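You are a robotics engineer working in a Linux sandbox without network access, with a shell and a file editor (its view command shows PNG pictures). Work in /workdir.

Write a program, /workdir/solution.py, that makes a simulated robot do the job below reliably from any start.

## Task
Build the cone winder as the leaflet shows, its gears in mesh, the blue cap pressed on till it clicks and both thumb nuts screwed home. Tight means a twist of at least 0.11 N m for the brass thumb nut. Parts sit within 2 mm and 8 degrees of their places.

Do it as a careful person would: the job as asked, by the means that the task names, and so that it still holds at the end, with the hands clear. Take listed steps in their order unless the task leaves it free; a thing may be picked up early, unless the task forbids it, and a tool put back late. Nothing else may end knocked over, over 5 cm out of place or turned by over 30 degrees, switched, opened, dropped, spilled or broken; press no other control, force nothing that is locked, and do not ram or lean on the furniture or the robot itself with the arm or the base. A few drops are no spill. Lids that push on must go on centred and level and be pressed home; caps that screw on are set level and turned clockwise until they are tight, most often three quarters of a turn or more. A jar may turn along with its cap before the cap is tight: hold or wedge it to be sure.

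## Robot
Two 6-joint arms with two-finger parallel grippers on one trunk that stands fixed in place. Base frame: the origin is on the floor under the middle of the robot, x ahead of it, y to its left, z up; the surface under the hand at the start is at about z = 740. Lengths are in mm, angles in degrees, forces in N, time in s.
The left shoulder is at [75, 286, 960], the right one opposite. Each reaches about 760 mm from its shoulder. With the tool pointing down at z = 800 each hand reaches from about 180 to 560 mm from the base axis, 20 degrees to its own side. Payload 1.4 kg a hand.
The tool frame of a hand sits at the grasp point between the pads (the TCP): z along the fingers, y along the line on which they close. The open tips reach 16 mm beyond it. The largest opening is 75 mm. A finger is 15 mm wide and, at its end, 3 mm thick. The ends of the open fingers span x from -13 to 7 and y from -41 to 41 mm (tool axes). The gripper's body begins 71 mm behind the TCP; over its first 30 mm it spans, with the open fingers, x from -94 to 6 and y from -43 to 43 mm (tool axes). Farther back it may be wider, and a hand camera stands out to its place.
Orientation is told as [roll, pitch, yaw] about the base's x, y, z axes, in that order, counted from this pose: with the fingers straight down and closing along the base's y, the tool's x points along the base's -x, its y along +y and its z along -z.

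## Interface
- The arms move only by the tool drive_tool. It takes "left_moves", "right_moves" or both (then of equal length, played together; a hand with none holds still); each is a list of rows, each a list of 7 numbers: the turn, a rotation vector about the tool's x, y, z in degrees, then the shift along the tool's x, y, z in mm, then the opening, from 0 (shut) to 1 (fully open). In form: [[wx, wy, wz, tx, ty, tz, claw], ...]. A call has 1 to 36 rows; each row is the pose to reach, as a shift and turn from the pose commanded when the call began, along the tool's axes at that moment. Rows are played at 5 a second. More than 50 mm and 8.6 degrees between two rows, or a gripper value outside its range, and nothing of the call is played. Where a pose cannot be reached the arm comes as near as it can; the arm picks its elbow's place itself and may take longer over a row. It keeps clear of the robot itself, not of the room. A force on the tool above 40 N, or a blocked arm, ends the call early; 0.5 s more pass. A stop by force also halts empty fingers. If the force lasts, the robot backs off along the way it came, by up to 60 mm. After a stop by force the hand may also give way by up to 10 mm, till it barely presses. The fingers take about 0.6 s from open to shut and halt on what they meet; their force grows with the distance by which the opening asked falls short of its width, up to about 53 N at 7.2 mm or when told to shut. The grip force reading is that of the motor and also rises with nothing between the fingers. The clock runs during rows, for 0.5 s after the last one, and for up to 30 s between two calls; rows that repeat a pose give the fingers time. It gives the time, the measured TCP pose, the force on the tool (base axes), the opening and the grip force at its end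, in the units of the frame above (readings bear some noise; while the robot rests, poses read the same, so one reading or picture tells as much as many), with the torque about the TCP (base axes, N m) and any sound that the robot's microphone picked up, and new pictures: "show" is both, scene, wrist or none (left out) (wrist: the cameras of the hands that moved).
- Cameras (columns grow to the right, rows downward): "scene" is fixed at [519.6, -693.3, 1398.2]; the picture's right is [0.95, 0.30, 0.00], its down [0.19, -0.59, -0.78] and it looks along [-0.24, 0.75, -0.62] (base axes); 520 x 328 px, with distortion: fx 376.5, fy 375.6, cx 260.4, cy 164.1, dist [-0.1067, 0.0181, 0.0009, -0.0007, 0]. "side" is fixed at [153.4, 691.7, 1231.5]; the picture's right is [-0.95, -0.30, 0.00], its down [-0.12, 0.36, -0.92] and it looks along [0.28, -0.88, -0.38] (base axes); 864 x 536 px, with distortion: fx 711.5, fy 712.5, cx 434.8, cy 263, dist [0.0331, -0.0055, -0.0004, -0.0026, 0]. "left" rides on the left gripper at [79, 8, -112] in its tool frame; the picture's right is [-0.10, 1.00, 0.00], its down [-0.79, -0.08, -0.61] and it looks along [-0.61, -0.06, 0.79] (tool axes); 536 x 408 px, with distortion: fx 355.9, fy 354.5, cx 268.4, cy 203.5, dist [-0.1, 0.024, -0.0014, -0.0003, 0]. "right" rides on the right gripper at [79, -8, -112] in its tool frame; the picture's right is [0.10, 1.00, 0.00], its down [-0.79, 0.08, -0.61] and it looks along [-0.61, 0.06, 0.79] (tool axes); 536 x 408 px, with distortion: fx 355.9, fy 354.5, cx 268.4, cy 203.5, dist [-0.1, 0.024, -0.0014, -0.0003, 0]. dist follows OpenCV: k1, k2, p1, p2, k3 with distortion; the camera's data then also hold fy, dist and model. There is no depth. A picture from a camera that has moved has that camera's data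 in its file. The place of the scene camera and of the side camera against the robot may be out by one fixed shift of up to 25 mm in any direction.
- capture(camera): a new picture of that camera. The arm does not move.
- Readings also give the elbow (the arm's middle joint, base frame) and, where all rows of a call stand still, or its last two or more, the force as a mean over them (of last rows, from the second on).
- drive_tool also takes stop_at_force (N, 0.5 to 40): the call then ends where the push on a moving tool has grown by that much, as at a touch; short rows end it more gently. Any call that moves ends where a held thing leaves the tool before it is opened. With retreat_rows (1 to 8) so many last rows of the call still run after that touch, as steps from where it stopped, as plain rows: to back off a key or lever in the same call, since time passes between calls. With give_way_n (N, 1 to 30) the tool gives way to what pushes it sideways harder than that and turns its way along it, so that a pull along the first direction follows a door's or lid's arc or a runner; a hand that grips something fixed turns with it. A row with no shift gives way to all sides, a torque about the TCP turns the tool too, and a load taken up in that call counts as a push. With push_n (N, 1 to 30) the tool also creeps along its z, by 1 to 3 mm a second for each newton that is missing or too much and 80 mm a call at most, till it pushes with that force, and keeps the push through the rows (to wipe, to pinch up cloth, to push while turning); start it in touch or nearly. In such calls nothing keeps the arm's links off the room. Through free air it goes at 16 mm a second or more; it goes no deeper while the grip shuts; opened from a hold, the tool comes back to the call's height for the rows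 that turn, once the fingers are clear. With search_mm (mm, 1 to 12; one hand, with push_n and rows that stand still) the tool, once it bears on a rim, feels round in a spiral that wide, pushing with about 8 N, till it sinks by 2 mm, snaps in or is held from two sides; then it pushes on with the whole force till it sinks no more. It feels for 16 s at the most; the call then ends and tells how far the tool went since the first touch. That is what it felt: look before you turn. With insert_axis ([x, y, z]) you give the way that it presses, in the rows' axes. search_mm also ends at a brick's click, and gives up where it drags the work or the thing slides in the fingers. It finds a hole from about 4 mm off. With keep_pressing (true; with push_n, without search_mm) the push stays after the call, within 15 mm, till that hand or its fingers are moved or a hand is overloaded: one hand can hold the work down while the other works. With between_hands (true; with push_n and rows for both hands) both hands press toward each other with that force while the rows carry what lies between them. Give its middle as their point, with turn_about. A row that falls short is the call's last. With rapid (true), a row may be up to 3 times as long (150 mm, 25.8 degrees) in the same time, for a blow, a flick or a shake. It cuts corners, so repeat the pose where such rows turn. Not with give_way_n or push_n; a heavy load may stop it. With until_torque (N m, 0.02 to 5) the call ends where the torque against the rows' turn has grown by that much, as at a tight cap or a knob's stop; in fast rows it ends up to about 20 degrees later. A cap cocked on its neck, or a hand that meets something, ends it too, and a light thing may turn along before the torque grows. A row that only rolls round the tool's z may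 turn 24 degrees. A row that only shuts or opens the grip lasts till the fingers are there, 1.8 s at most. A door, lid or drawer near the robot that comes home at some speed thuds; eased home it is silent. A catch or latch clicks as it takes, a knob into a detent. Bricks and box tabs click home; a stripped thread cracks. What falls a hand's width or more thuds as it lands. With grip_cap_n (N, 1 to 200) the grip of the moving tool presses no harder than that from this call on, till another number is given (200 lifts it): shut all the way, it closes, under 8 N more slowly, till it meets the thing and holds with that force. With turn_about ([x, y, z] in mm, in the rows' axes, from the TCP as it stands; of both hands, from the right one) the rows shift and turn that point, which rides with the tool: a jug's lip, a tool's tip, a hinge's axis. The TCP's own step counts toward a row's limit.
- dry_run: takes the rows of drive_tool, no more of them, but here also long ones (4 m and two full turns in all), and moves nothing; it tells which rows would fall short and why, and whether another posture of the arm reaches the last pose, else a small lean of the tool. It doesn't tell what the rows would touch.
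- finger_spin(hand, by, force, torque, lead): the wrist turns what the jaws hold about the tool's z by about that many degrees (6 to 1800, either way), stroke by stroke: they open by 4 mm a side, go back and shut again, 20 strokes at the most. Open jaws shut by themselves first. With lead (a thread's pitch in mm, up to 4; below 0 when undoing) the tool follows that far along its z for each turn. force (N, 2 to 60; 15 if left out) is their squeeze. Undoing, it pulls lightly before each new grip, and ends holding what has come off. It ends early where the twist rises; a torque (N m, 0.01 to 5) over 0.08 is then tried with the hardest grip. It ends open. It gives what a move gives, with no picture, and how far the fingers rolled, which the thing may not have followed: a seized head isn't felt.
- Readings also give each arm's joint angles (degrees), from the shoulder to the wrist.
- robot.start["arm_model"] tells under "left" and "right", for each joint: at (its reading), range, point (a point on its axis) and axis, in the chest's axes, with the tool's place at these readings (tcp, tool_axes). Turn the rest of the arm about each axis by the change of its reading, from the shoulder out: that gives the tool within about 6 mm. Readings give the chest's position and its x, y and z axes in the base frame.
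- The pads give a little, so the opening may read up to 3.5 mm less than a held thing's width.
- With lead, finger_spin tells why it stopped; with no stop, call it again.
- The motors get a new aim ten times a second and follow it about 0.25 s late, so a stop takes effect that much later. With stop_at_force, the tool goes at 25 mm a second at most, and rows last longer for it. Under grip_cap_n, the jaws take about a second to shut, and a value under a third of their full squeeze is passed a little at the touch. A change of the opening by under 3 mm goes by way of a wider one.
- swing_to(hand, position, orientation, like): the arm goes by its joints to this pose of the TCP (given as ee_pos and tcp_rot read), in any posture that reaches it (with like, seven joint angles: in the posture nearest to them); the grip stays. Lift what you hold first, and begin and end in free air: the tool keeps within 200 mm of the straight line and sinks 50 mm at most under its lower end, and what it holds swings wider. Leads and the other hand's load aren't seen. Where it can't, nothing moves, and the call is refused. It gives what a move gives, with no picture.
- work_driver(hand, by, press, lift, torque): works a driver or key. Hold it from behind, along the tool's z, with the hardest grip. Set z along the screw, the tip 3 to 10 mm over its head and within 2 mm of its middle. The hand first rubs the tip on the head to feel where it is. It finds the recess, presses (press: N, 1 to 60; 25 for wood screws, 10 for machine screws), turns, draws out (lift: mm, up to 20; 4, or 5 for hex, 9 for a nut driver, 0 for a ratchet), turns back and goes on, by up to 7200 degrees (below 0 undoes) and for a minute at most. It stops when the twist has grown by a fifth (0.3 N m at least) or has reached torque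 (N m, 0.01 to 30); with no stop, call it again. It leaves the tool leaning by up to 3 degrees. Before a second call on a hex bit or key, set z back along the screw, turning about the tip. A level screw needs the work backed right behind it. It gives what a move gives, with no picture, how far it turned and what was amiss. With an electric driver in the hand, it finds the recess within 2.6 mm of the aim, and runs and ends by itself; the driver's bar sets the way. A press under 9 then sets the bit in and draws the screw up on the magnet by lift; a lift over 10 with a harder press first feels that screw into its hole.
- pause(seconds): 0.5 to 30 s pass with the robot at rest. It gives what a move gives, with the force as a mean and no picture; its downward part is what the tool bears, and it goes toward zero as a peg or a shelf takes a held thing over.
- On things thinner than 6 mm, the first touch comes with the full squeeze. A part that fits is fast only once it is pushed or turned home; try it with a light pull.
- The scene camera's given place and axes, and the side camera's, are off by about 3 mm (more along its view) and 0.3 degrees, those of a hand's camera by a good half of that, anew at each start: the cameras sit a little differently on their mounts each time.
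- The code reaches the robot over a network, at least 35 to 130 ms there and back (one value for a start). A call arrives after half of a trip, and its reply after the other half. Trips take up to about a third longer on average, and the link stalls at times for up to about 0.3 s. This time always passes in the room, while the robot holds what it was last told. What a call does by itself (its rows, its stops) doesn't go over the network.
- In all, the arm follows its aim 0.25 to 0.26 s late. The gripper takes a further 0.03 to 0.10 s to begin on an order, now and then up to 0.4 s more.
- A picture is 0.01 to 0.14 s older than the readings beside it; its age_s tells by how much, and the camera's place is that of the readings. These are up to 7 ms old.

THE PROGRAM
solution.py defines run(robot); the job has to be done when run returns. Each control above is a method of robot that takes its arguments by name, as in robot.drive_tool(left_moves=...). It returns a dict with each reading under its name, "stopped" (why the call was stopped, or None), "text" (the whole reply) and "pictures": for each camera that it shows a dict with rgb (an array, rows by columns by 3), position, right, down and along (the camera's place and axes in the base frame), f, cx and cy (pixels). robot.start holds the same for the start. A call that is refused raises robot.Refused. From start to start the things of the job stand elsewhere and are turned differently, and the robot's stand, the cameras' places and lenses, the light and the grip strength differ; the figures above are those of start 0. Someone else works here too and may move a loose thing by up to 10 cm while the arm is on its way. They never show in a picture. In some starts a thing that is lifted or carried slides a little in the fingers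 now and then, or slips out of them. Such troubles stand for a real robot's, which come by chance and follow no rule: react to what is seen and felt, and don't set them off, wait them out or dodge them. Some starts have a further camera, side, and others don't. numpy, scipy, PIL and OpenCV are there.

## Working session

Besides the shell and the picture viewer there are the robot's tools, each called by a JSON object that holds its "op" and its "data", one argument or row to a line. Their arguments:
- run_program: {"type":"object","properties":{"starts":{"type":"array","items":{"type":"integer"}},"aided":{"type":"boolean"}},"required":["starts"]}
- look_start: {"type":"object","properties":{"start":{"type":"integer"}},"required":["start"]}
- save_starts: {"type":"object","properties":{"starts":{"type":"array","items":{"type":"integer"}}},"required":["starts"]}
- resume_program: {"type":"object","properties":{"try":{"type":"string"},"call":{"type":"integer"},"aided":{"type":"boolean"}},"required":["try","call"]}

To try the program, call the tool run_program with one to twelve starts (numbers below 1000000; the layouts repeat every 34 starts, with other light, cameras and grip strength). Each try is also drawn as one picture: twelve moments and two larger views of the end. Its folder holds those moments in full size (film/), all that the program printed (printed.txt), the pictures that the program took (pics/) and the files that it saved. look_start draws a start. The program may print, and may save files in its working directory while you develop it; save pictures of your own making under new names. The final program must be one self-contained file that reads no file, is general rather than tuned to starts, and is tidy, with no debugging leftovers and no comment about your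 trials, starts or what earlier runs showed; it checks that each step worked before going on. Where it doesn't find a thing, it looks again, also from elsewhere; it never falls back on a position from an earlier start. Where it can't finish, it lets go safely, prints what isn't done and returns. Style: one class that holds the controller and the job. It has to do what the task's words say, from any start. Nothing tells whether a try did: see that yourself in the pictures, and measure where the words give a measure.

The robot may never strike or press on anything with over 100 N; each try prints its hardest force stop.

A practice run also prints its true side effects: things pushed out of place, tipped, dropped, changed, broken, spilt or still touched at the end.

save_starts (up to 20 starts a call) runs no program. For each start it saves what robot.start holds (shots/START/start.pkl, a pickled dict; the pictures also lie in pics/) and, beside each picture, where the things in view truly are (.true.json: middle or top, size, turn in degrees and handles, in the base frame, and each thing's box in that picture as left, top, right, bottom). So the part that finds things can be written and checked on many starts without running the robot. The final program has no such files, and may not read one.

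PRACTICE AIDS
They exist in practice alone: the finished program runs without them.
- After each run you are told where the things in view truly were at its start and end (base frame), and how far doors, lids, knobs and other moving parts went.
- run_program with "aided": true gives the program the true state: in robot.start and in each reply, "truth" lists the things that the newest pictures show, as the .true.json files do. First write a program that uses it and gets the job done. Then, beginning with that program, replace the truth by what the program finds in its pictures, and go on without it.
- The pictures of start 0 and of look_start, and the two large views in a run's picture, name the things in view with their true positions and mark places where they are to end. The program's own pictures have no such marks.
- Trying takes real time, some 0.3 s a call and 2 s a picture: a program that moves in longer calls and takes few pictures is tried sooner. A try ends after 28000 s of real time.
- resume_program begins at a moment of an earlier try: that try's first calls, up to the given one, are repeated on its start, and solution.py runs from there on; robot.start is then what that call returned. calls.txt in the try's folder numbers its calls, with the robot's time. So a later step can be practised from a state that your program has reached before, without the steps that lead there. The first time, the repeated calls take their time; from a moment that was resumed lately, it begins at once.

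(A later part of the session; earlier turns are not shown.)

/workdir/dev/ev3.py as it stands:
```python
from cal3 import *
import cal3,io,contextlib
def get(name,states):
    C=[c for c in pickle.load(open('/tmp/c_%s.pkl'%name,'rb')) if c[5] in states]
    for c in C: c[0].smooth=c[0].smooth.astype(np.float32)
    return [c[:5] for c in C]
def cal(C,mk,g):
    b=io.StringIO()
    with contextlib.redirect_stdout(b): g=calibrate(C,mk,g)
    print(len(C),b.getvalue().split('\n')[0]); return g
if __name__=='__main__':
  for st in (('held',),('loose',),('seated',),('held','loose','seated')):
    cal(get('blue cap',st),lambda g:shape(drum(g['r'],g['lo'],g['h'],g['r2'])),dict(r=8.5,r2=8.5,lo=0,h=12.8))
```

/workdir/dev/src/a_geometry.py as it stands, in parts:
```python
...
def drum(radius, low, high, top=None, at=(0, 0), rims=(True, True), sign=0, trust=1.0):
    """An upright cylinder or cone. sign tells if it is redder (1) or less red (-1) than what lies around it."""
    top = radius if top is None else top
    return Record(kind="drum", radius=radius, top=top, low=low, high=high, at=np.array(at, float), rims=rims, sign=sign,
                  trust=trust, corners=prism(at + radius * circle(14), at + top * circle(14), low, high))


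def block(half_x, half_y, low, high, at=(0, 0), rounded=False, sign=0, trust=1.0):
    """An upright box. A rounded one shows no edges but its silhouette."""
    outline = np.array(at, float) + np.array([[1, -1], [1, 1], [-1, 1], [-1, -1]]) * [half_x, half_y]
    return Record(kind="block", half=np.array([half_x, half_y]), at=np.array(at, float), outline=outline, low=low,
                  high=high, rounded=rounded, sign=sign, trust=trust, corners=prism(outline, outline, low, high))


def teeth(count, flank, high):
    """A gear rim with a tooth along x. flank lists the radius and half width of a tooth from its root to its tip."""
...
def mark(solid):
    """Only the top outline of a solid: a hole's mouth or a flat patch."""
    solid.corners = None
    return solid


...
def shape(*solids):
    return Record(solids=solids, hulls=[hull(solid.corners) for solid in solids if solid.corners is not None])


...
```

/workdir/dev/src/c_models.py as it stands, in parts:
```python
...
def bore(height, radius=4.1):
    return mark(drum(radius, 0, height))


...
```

View /workdir/view/a.png

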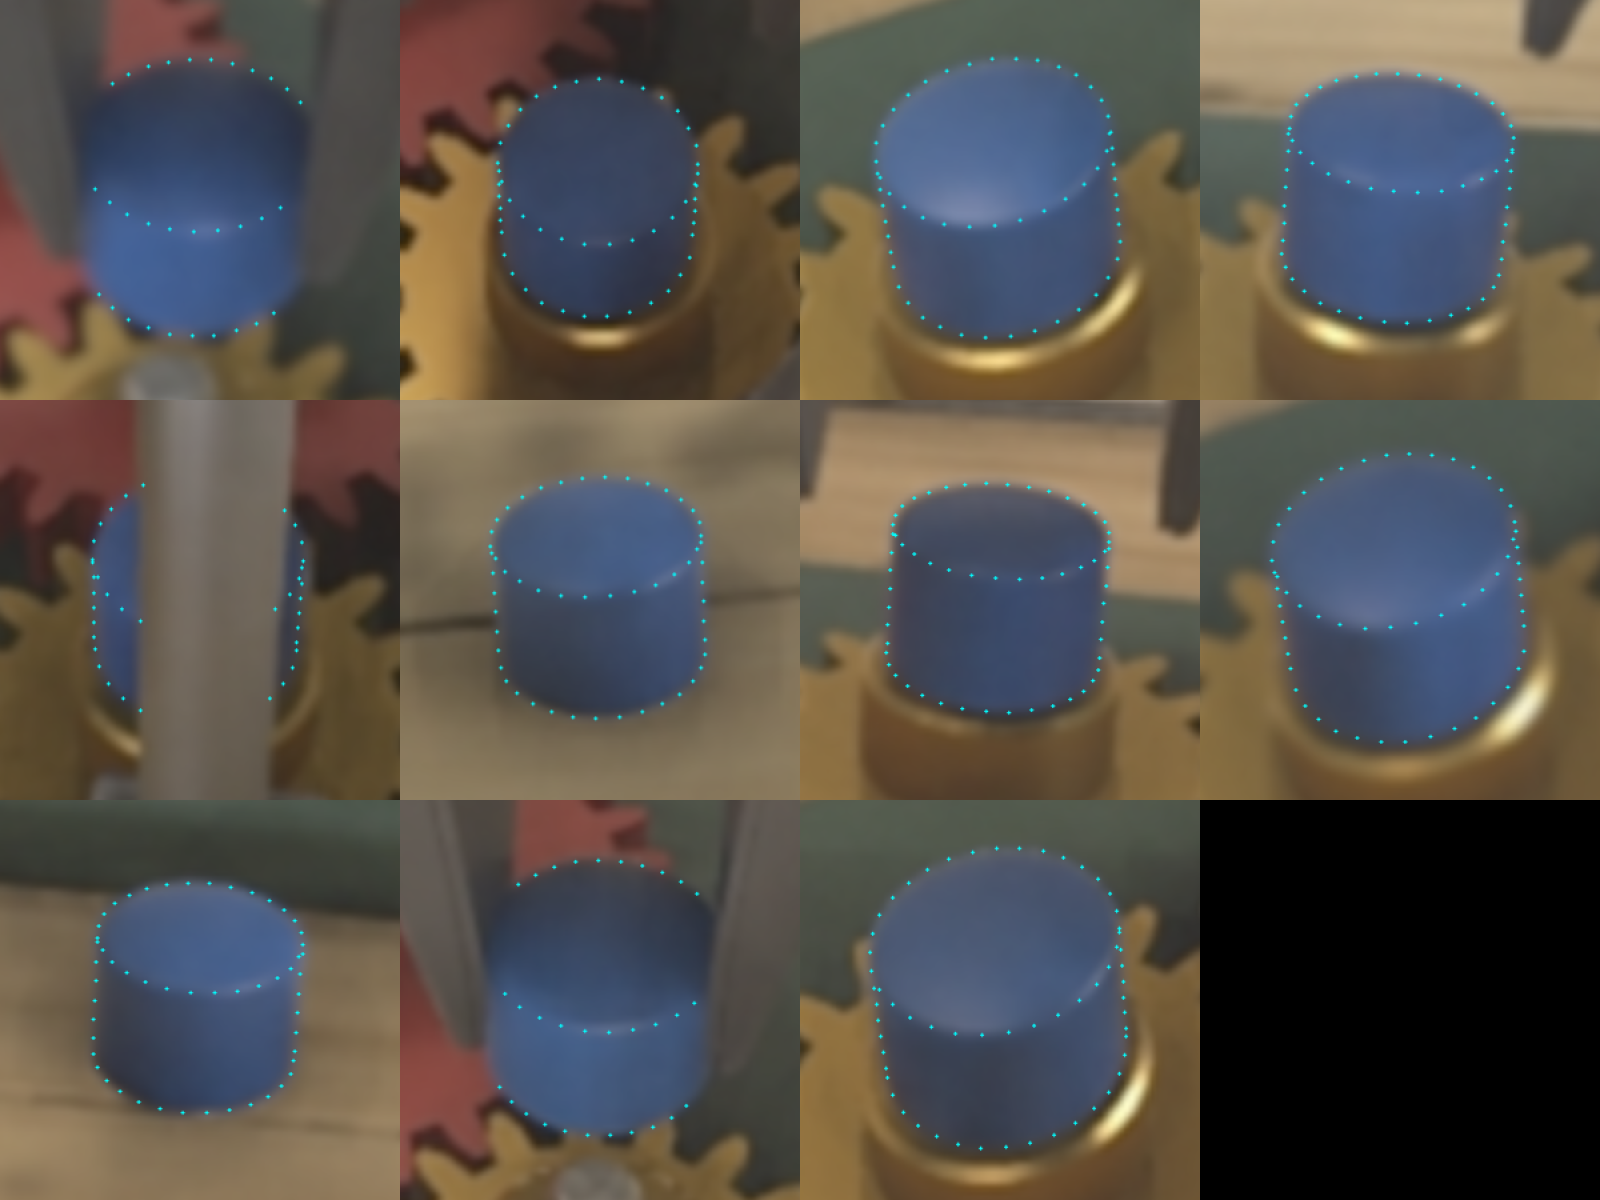

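```bash
cd /workdir/dev; cat > ev4.py <<'E'
from ev3 import *
import shutil
A=('held','loose')
cal(get('crank',A),lambda g:shape(block(g['a'],g['a'],0,g['h']),mark(block(g['s'],g['s'],0,g['h'])),block(g['l'],g['w'],0,g['t'],at=(-g['a']-g['l'],0)),drum(g['r'],g['t'],g['k'],at=(-g['x'],0),rims=(True,False)),drum(g['r'],g['k'],g['top'],g['r2'],at=(-g['x'],0),rims=(False,True))),
 dict(a=13.05,h=11.8,s=8.35,l=23.8,w=9.0,t=8.0,r=8.55,k=47.1,x=50.3,top=52.5,r2=4.8)); shutil.copy('../view/a.png','../view/a1.png')
cal(get('cone plate',A),lambda g:shape(drum(g['r'],0,g['h']),mark(block(g['s'],g['s'],0,g['h']))),dict(r=26,h=12.2,s=8.2))
cal(get('cone plate',('seated',)),lambda g:shape(drum(g['r'],0,g['h']),mark(block(g['s'],g['s'],0,g['h']))),dict(r=26,h=12.2,s=8.2))
cal(get('small gear',A),lambda g:shape(teeth(12,[(g['r0'],g['w0']),(15,g['w1']),(g['r2'],g['w2'])],g['t']),drum(g['r'],g['t'],g['k']),block(g['s'],g['s'],g['k'],g['h']),bore(g['h'],g['b'])),dict(r0=11.6,w0=2,w1=1.7,r2=17.2,w2=.7,t=9.4,r=11.1,k=32.6,s=7.72,h=42.8,b=4.0))
cal(get('yarn guide',A),lambda g:shape(block(g['a'],g['b'],0,g['h']),drum(g['r'],g['h'],75,rims=(True,False)),block(9.5,3.5,75,93.5,trust=0.)),dict(a=15,b=10.8,h=17.3,r=5.2))
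E
export OMP_NUM_THREADS=1 OPENBLAS_NUM_THREADS=1; python ev4.py
```

```text
28 {'a': 13.07, 'h': 11.67, 's': 8.72, 'l': 24.38, 'w': 8.65, 't': 8.68, 'r': 8.84, 'k': 47.97, 'x': 51.09, 'top': 53.05, 'r2': 4.91}
47 {'r': 26.21, 'h': 12.08, 's': 8.35}
19 {'r': 26.18, 'h': 12.08, 's': 8.41}
51 {'r0': 11.72, 'w0': 1.94, 'w1': 1.64, 'r2': 17.28, 'w2': 0.7, 't': 9.83, 'r': 11.13, 'k': 33.07, 's': 7.78, 'h': 43.33, 'b': 3.98}
21 {'a': 14.79, 'b': 10.83, 'h': 17.7, 'r': 5.31}
```

View /workdir/view/a1.png

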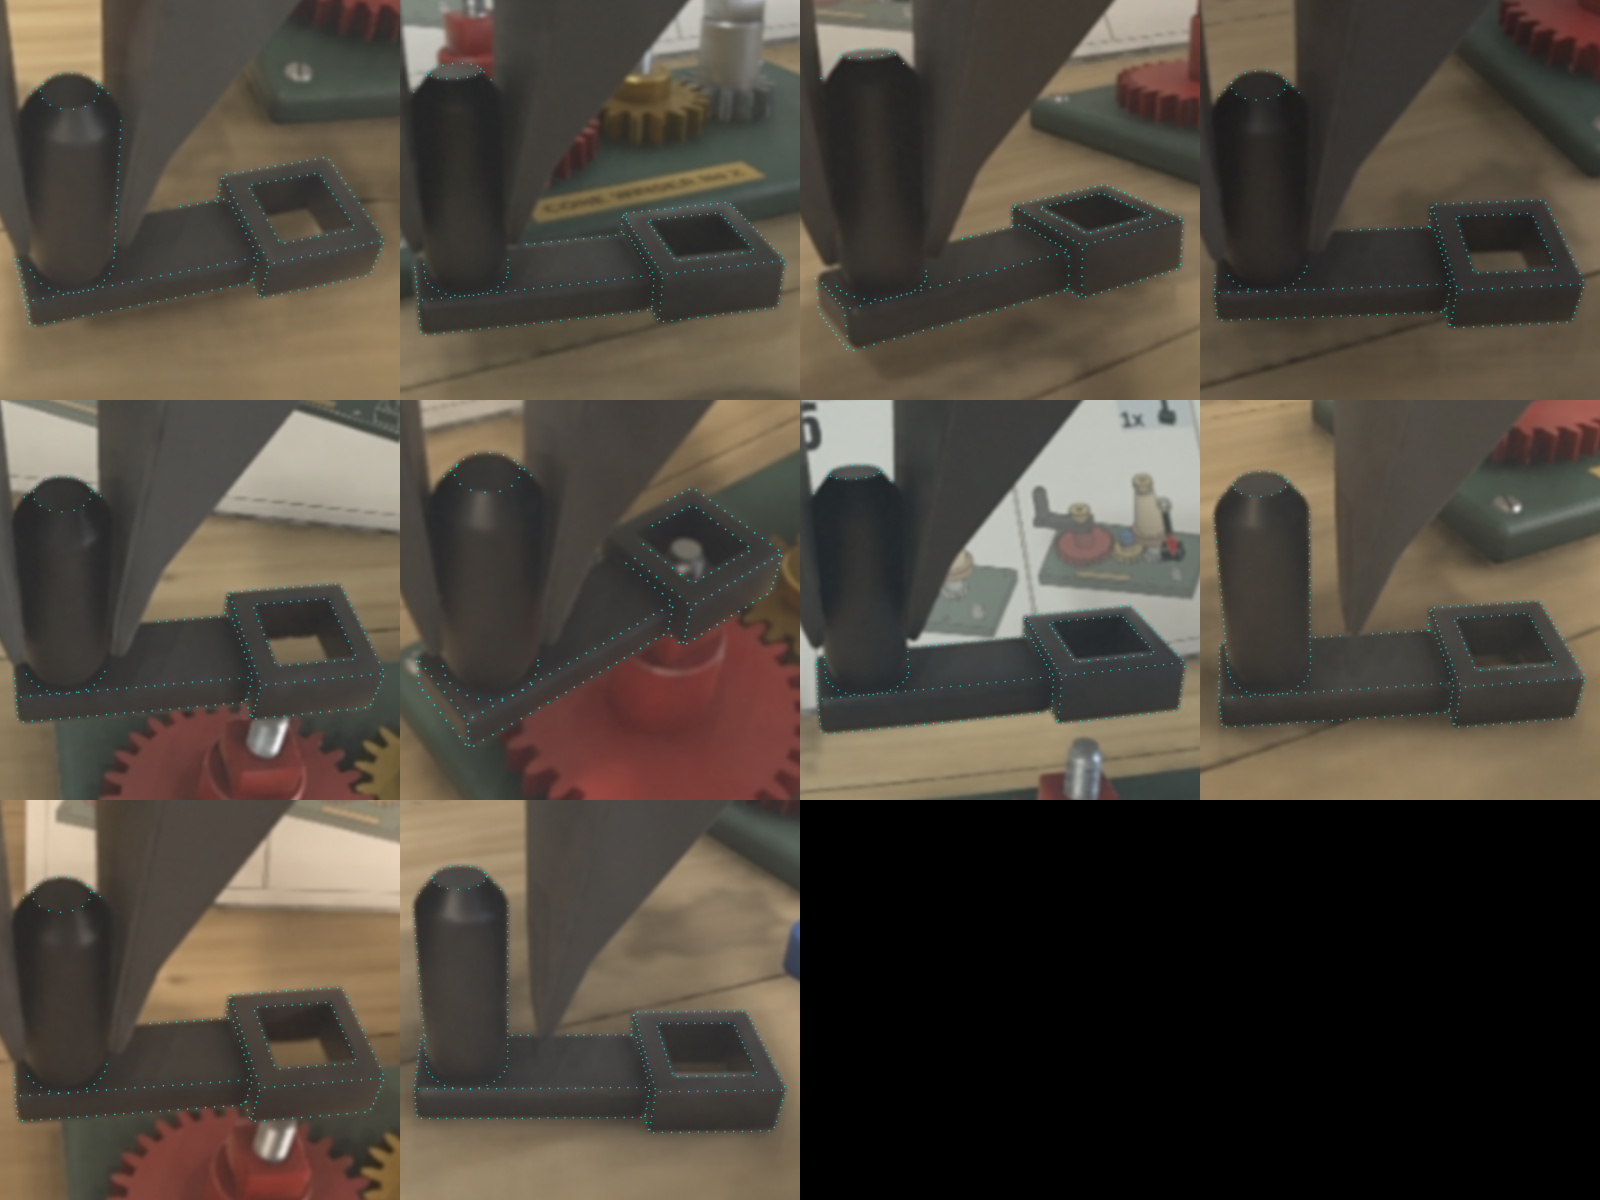

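```bash
cd /workdir/dev; python - <<'E'
import glob,re,collections
D=collections.defaultdict(list)
for f in sorted(glob.glob('/workdir/runs/02[23]_*/log.txt')):
    for l in open(f):
        if 'STEP' in l: st=l.split('STEP ')[1].strip()
        if 'plan ' in l: tilt=l.split()[-4]
        if '  hole' in l: D[st].append('%.1f'%float(l.split()[-1]))
for k,v in D.items(): print(k,' '.join(sorted(v,key=float)))
E
grep -h -A14 'STEP nut over the crank' ../runs/022_start34/log.txt | head -1;  grep -h '  nut ' ../runs/022_start34/log.txt | cut -c1-100 | head -20; grep -h 'ROBOT' ../runs/022_start34/log.txt | cut -c1-200;  cat ../runs/022_start39/printed.txt | tail -3
```

```text
small gear -1.3 6.7 7.2 7.2 7.3 7.7 8.0 8.2 8.5 8.7 8.8 9.0 9.3 9.4 9.6 9.7 9.8 9.9 10.8 12.4 14.4
brass gear 5.3 5.6 6.6 6.7 7.1 7.5 7.5 7.6 7.9 8.1 8.3 8.3 8.4 8.6 8.7 9.0 9.6 10.2 10.5
large gear -1.8 3.0 3.4 5.0 6.0 6.8 7.2 8.1 8.4 8.7 9.1 9.3 9.8 10.2 11.2 11.3 13.5
crank -3.0 -2.8 -2.8 -2.5 -2.5 -2.5 -2.5 -2.3 -2.1 -1.9 -1.9 -1.8 -1.8 -1.8 -1.8 -1.8 -1.8 -1.7 -1.7 -1.3 -1.2 -0.8 -0.7 -0.7 -0.6 -0.6 -0.5 -0.5 -0.5 -0.3 -0.3 -0.2 -0.2 -0.1 -0.1 0.1 0.3 0.4 6.9 7.1 7.2 7.4 7.8 8.0 8.2 8.3 8.5 8.7 8.7 8.7 8.9 9.2
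blue cap -3.5 -2.6 -2.4 -2.3 -2.1 -2.1 -2.0 -1.9 -1.7 -1.6 -1.5 -1.4 -1.0 -1.0 -1.0 -0.9 -0.9 -0.7 -0.6 1.7 2.7 3.6 3.7 4.1 4.8 5.0 5.6 5.7 6.5 6.7 7.0 7.1 8.5
cone plate -1.0 0.5 1.4 1.5 1.7 2.6 6.8 7.2 7.5 7.9 8.2 8.5 8.5 8.6 8.6
cone 5.9 7.8 8.0 8.3 8.8 9.2 9.2 9.3 9.9 10.0 11.1 11.9 12.3
nut over the crank 3.6 3.8 3.8 3.9 3.9 4.2 4.3 4.3 4.6 4.7 4.8 5.0
nut over the cone -0.7 3.9 4.2 4.3 4.4 4.5 4.6 4.9 5.0 5.0 5.3 5.7 5.7
yarn guide -26.6 -24.7 -24.5 -24.3 -24.2 -21.4 -21.0 -18.4 -17.2 -16.9 -16.7 -13.6 -5.1 -4.8 -4.6 -3.3 -3.1 -2.4 -2.3 -2.2 -2.1 -2.0 -2.0 -1.9 -1.9 -1.8 -1.7 -1.7 -1.7 -1.7 -1.6 -1.3 -1.3 -1.2 -1.1 -0.9 -0.8 -0.7 -0.5 -0.5 -0.2 5.8 6.5 6.6 7.1 7.2 7.5 7.6 7.7 7.7 7.8 7.9 7.9 7.9 8.1 8.1 8.3 8.3 8.4 8.4 8.4 8.4 8.4 8.5 8.6 8.7 8.8 8.8 8.8 8.8 9.1 9.1 9.4 9.4 9.5 9.5 9.9 10.2 10.3 10.4 10.5 10.5 10.8
[186 303/483] STEP nut over the crank
[209 338/528]   nut 0.66 [-0.2 -0.2  7.8] [([465.0, 26.0, 818.0], -90.0, 0, [810.0, 825.0])]
[214 350/543]   nut 0.67 [-0.3 -0.3  7.6] [([465.0, 26.0, 817.0], 132.0, 0, [810.0, 825.0])]
[219 362/557]   nut 0.65 [-0.3 -0.3  7.1] [([465.0, 26.0, 817.0], -6.0, 0, [809.0, 824.0])]
[224 373/571]   nut 0.67 [-0.2 -0.2  6.5] [([465.0, 26.0, 816.0], -151.0, 0, [809.0, 824.0])]
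[229 385/586]   nut 0.69 [-0.3 -0.3  6. ] [([465.0, 26.0, 816.0], 70.0, 0, [808.0, 823.0])]
[234 397/601]   nut 0.71 [-0.3 -0.3  5.5] [([465.0, 26.0, 815.0], -67.0, 0, [808.0, 823.0])]
[239 409/616]   nut 0.66 [-0.2 -0.3  5. ] [([465.0, 26.0, 815.0], 157.0, 0, [807.0, 822.0])]
[244 421/631]   nut 0.65 [-0.2 -0.1  4.5] [([465.0, 26.0, 814.0], 22.0, 0, [807.0, 822.0])]
[249 433/646]   nut 0.66 [-0.2 -0.2  4. ] [([465.0, 26.0, 814.0], -113.0, 0, [806.0, 821.0])]
[254 445/659]   nut 0.66 [-0.2 -0.3  3.7] [([465.0, 26.0, 814.0], 114.0, 0, [806.0, 821.0])]
[259 457/672]   nut 0.65 [-0.2 -0.3  3.1] [([465.0, 26.0, 813.0], -23.0, 0, [806.0, 821.0])]
[264 470/685]   nut 0.68 [-0.2 -0.3  2.7] [([465.0, 26.0, 813.0], -159.0, 0, [805.0, 820.0])]
[269 482/698]   nut 0.67 [-0.2 -0.2  2.2] [([465.0, 26.0, 812.0], 67.0, 0, [805.0, 820.0])]
[274 494/711]   nut 0.66 [-0.1 -0.2  1.6] [([465.0, 26.0, 812.0], -67.0, 0, [804.0, 819.0])]
[279 506/730]   nut 0.69 [-0.2 -0.3  1.2] [([465.0, 26.0, 811.0], 157.0, 0, [804.0, 819.0])]
[284 517/747]   nut 0.67 [-0.2 -0.2  0.8] [([465.0, 26.0, 811.0], 22.0, 0, [803.0, 818.0])]
[289 528/763]   nut 0.67 [-0.2 -0.1  0.4] [([465.0, 26.0, 810.0], -90.0, 0, [803.0, 818.0])]
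[315 572/821]   nut 0.57 [ 0.1 -0.3  7.2] [([465.0, 26.0, 810.0], -90.0, 0, [803.0, 818.0]), ([465.0
[320 583/833]   nut 0.62 [ 0.2 -0.3  6.7] [([465.0, 26.0, 810.0], -90.0, 0, [803.0, 818.0]), ([465.0
[325 595/844]   nut 0.58 [ 0.2 -0.3  6.4] [([465.0, 26.0, 810.0], -90.0, 0, [803.0, 818.0]), ([465.0
[135 233/377]   ROBOT ['heard: snap']
[286 524/757]   ROBOT ['stopped in row 16 (left hand): the torque grew by the amount asked; the commanded pose is now the measured one']
[291 532/768]   ROBOT ['stopped in row 6 (left hand): the torque grew by the amount asked; the commanded pose is now the measured one']
[392 753/1036]   ROBOT ['stopped in row 17 (right hand): the torque grew by the amount asked; the commanded pose is now the measured one']
[397 760/1045]   ROBOT ['stopped in row 3 (right hand): the torque grew by the amount asked; the commanded pose is now the measured one']
TROUBLE small gear the small gear slipped out of the fingers
```

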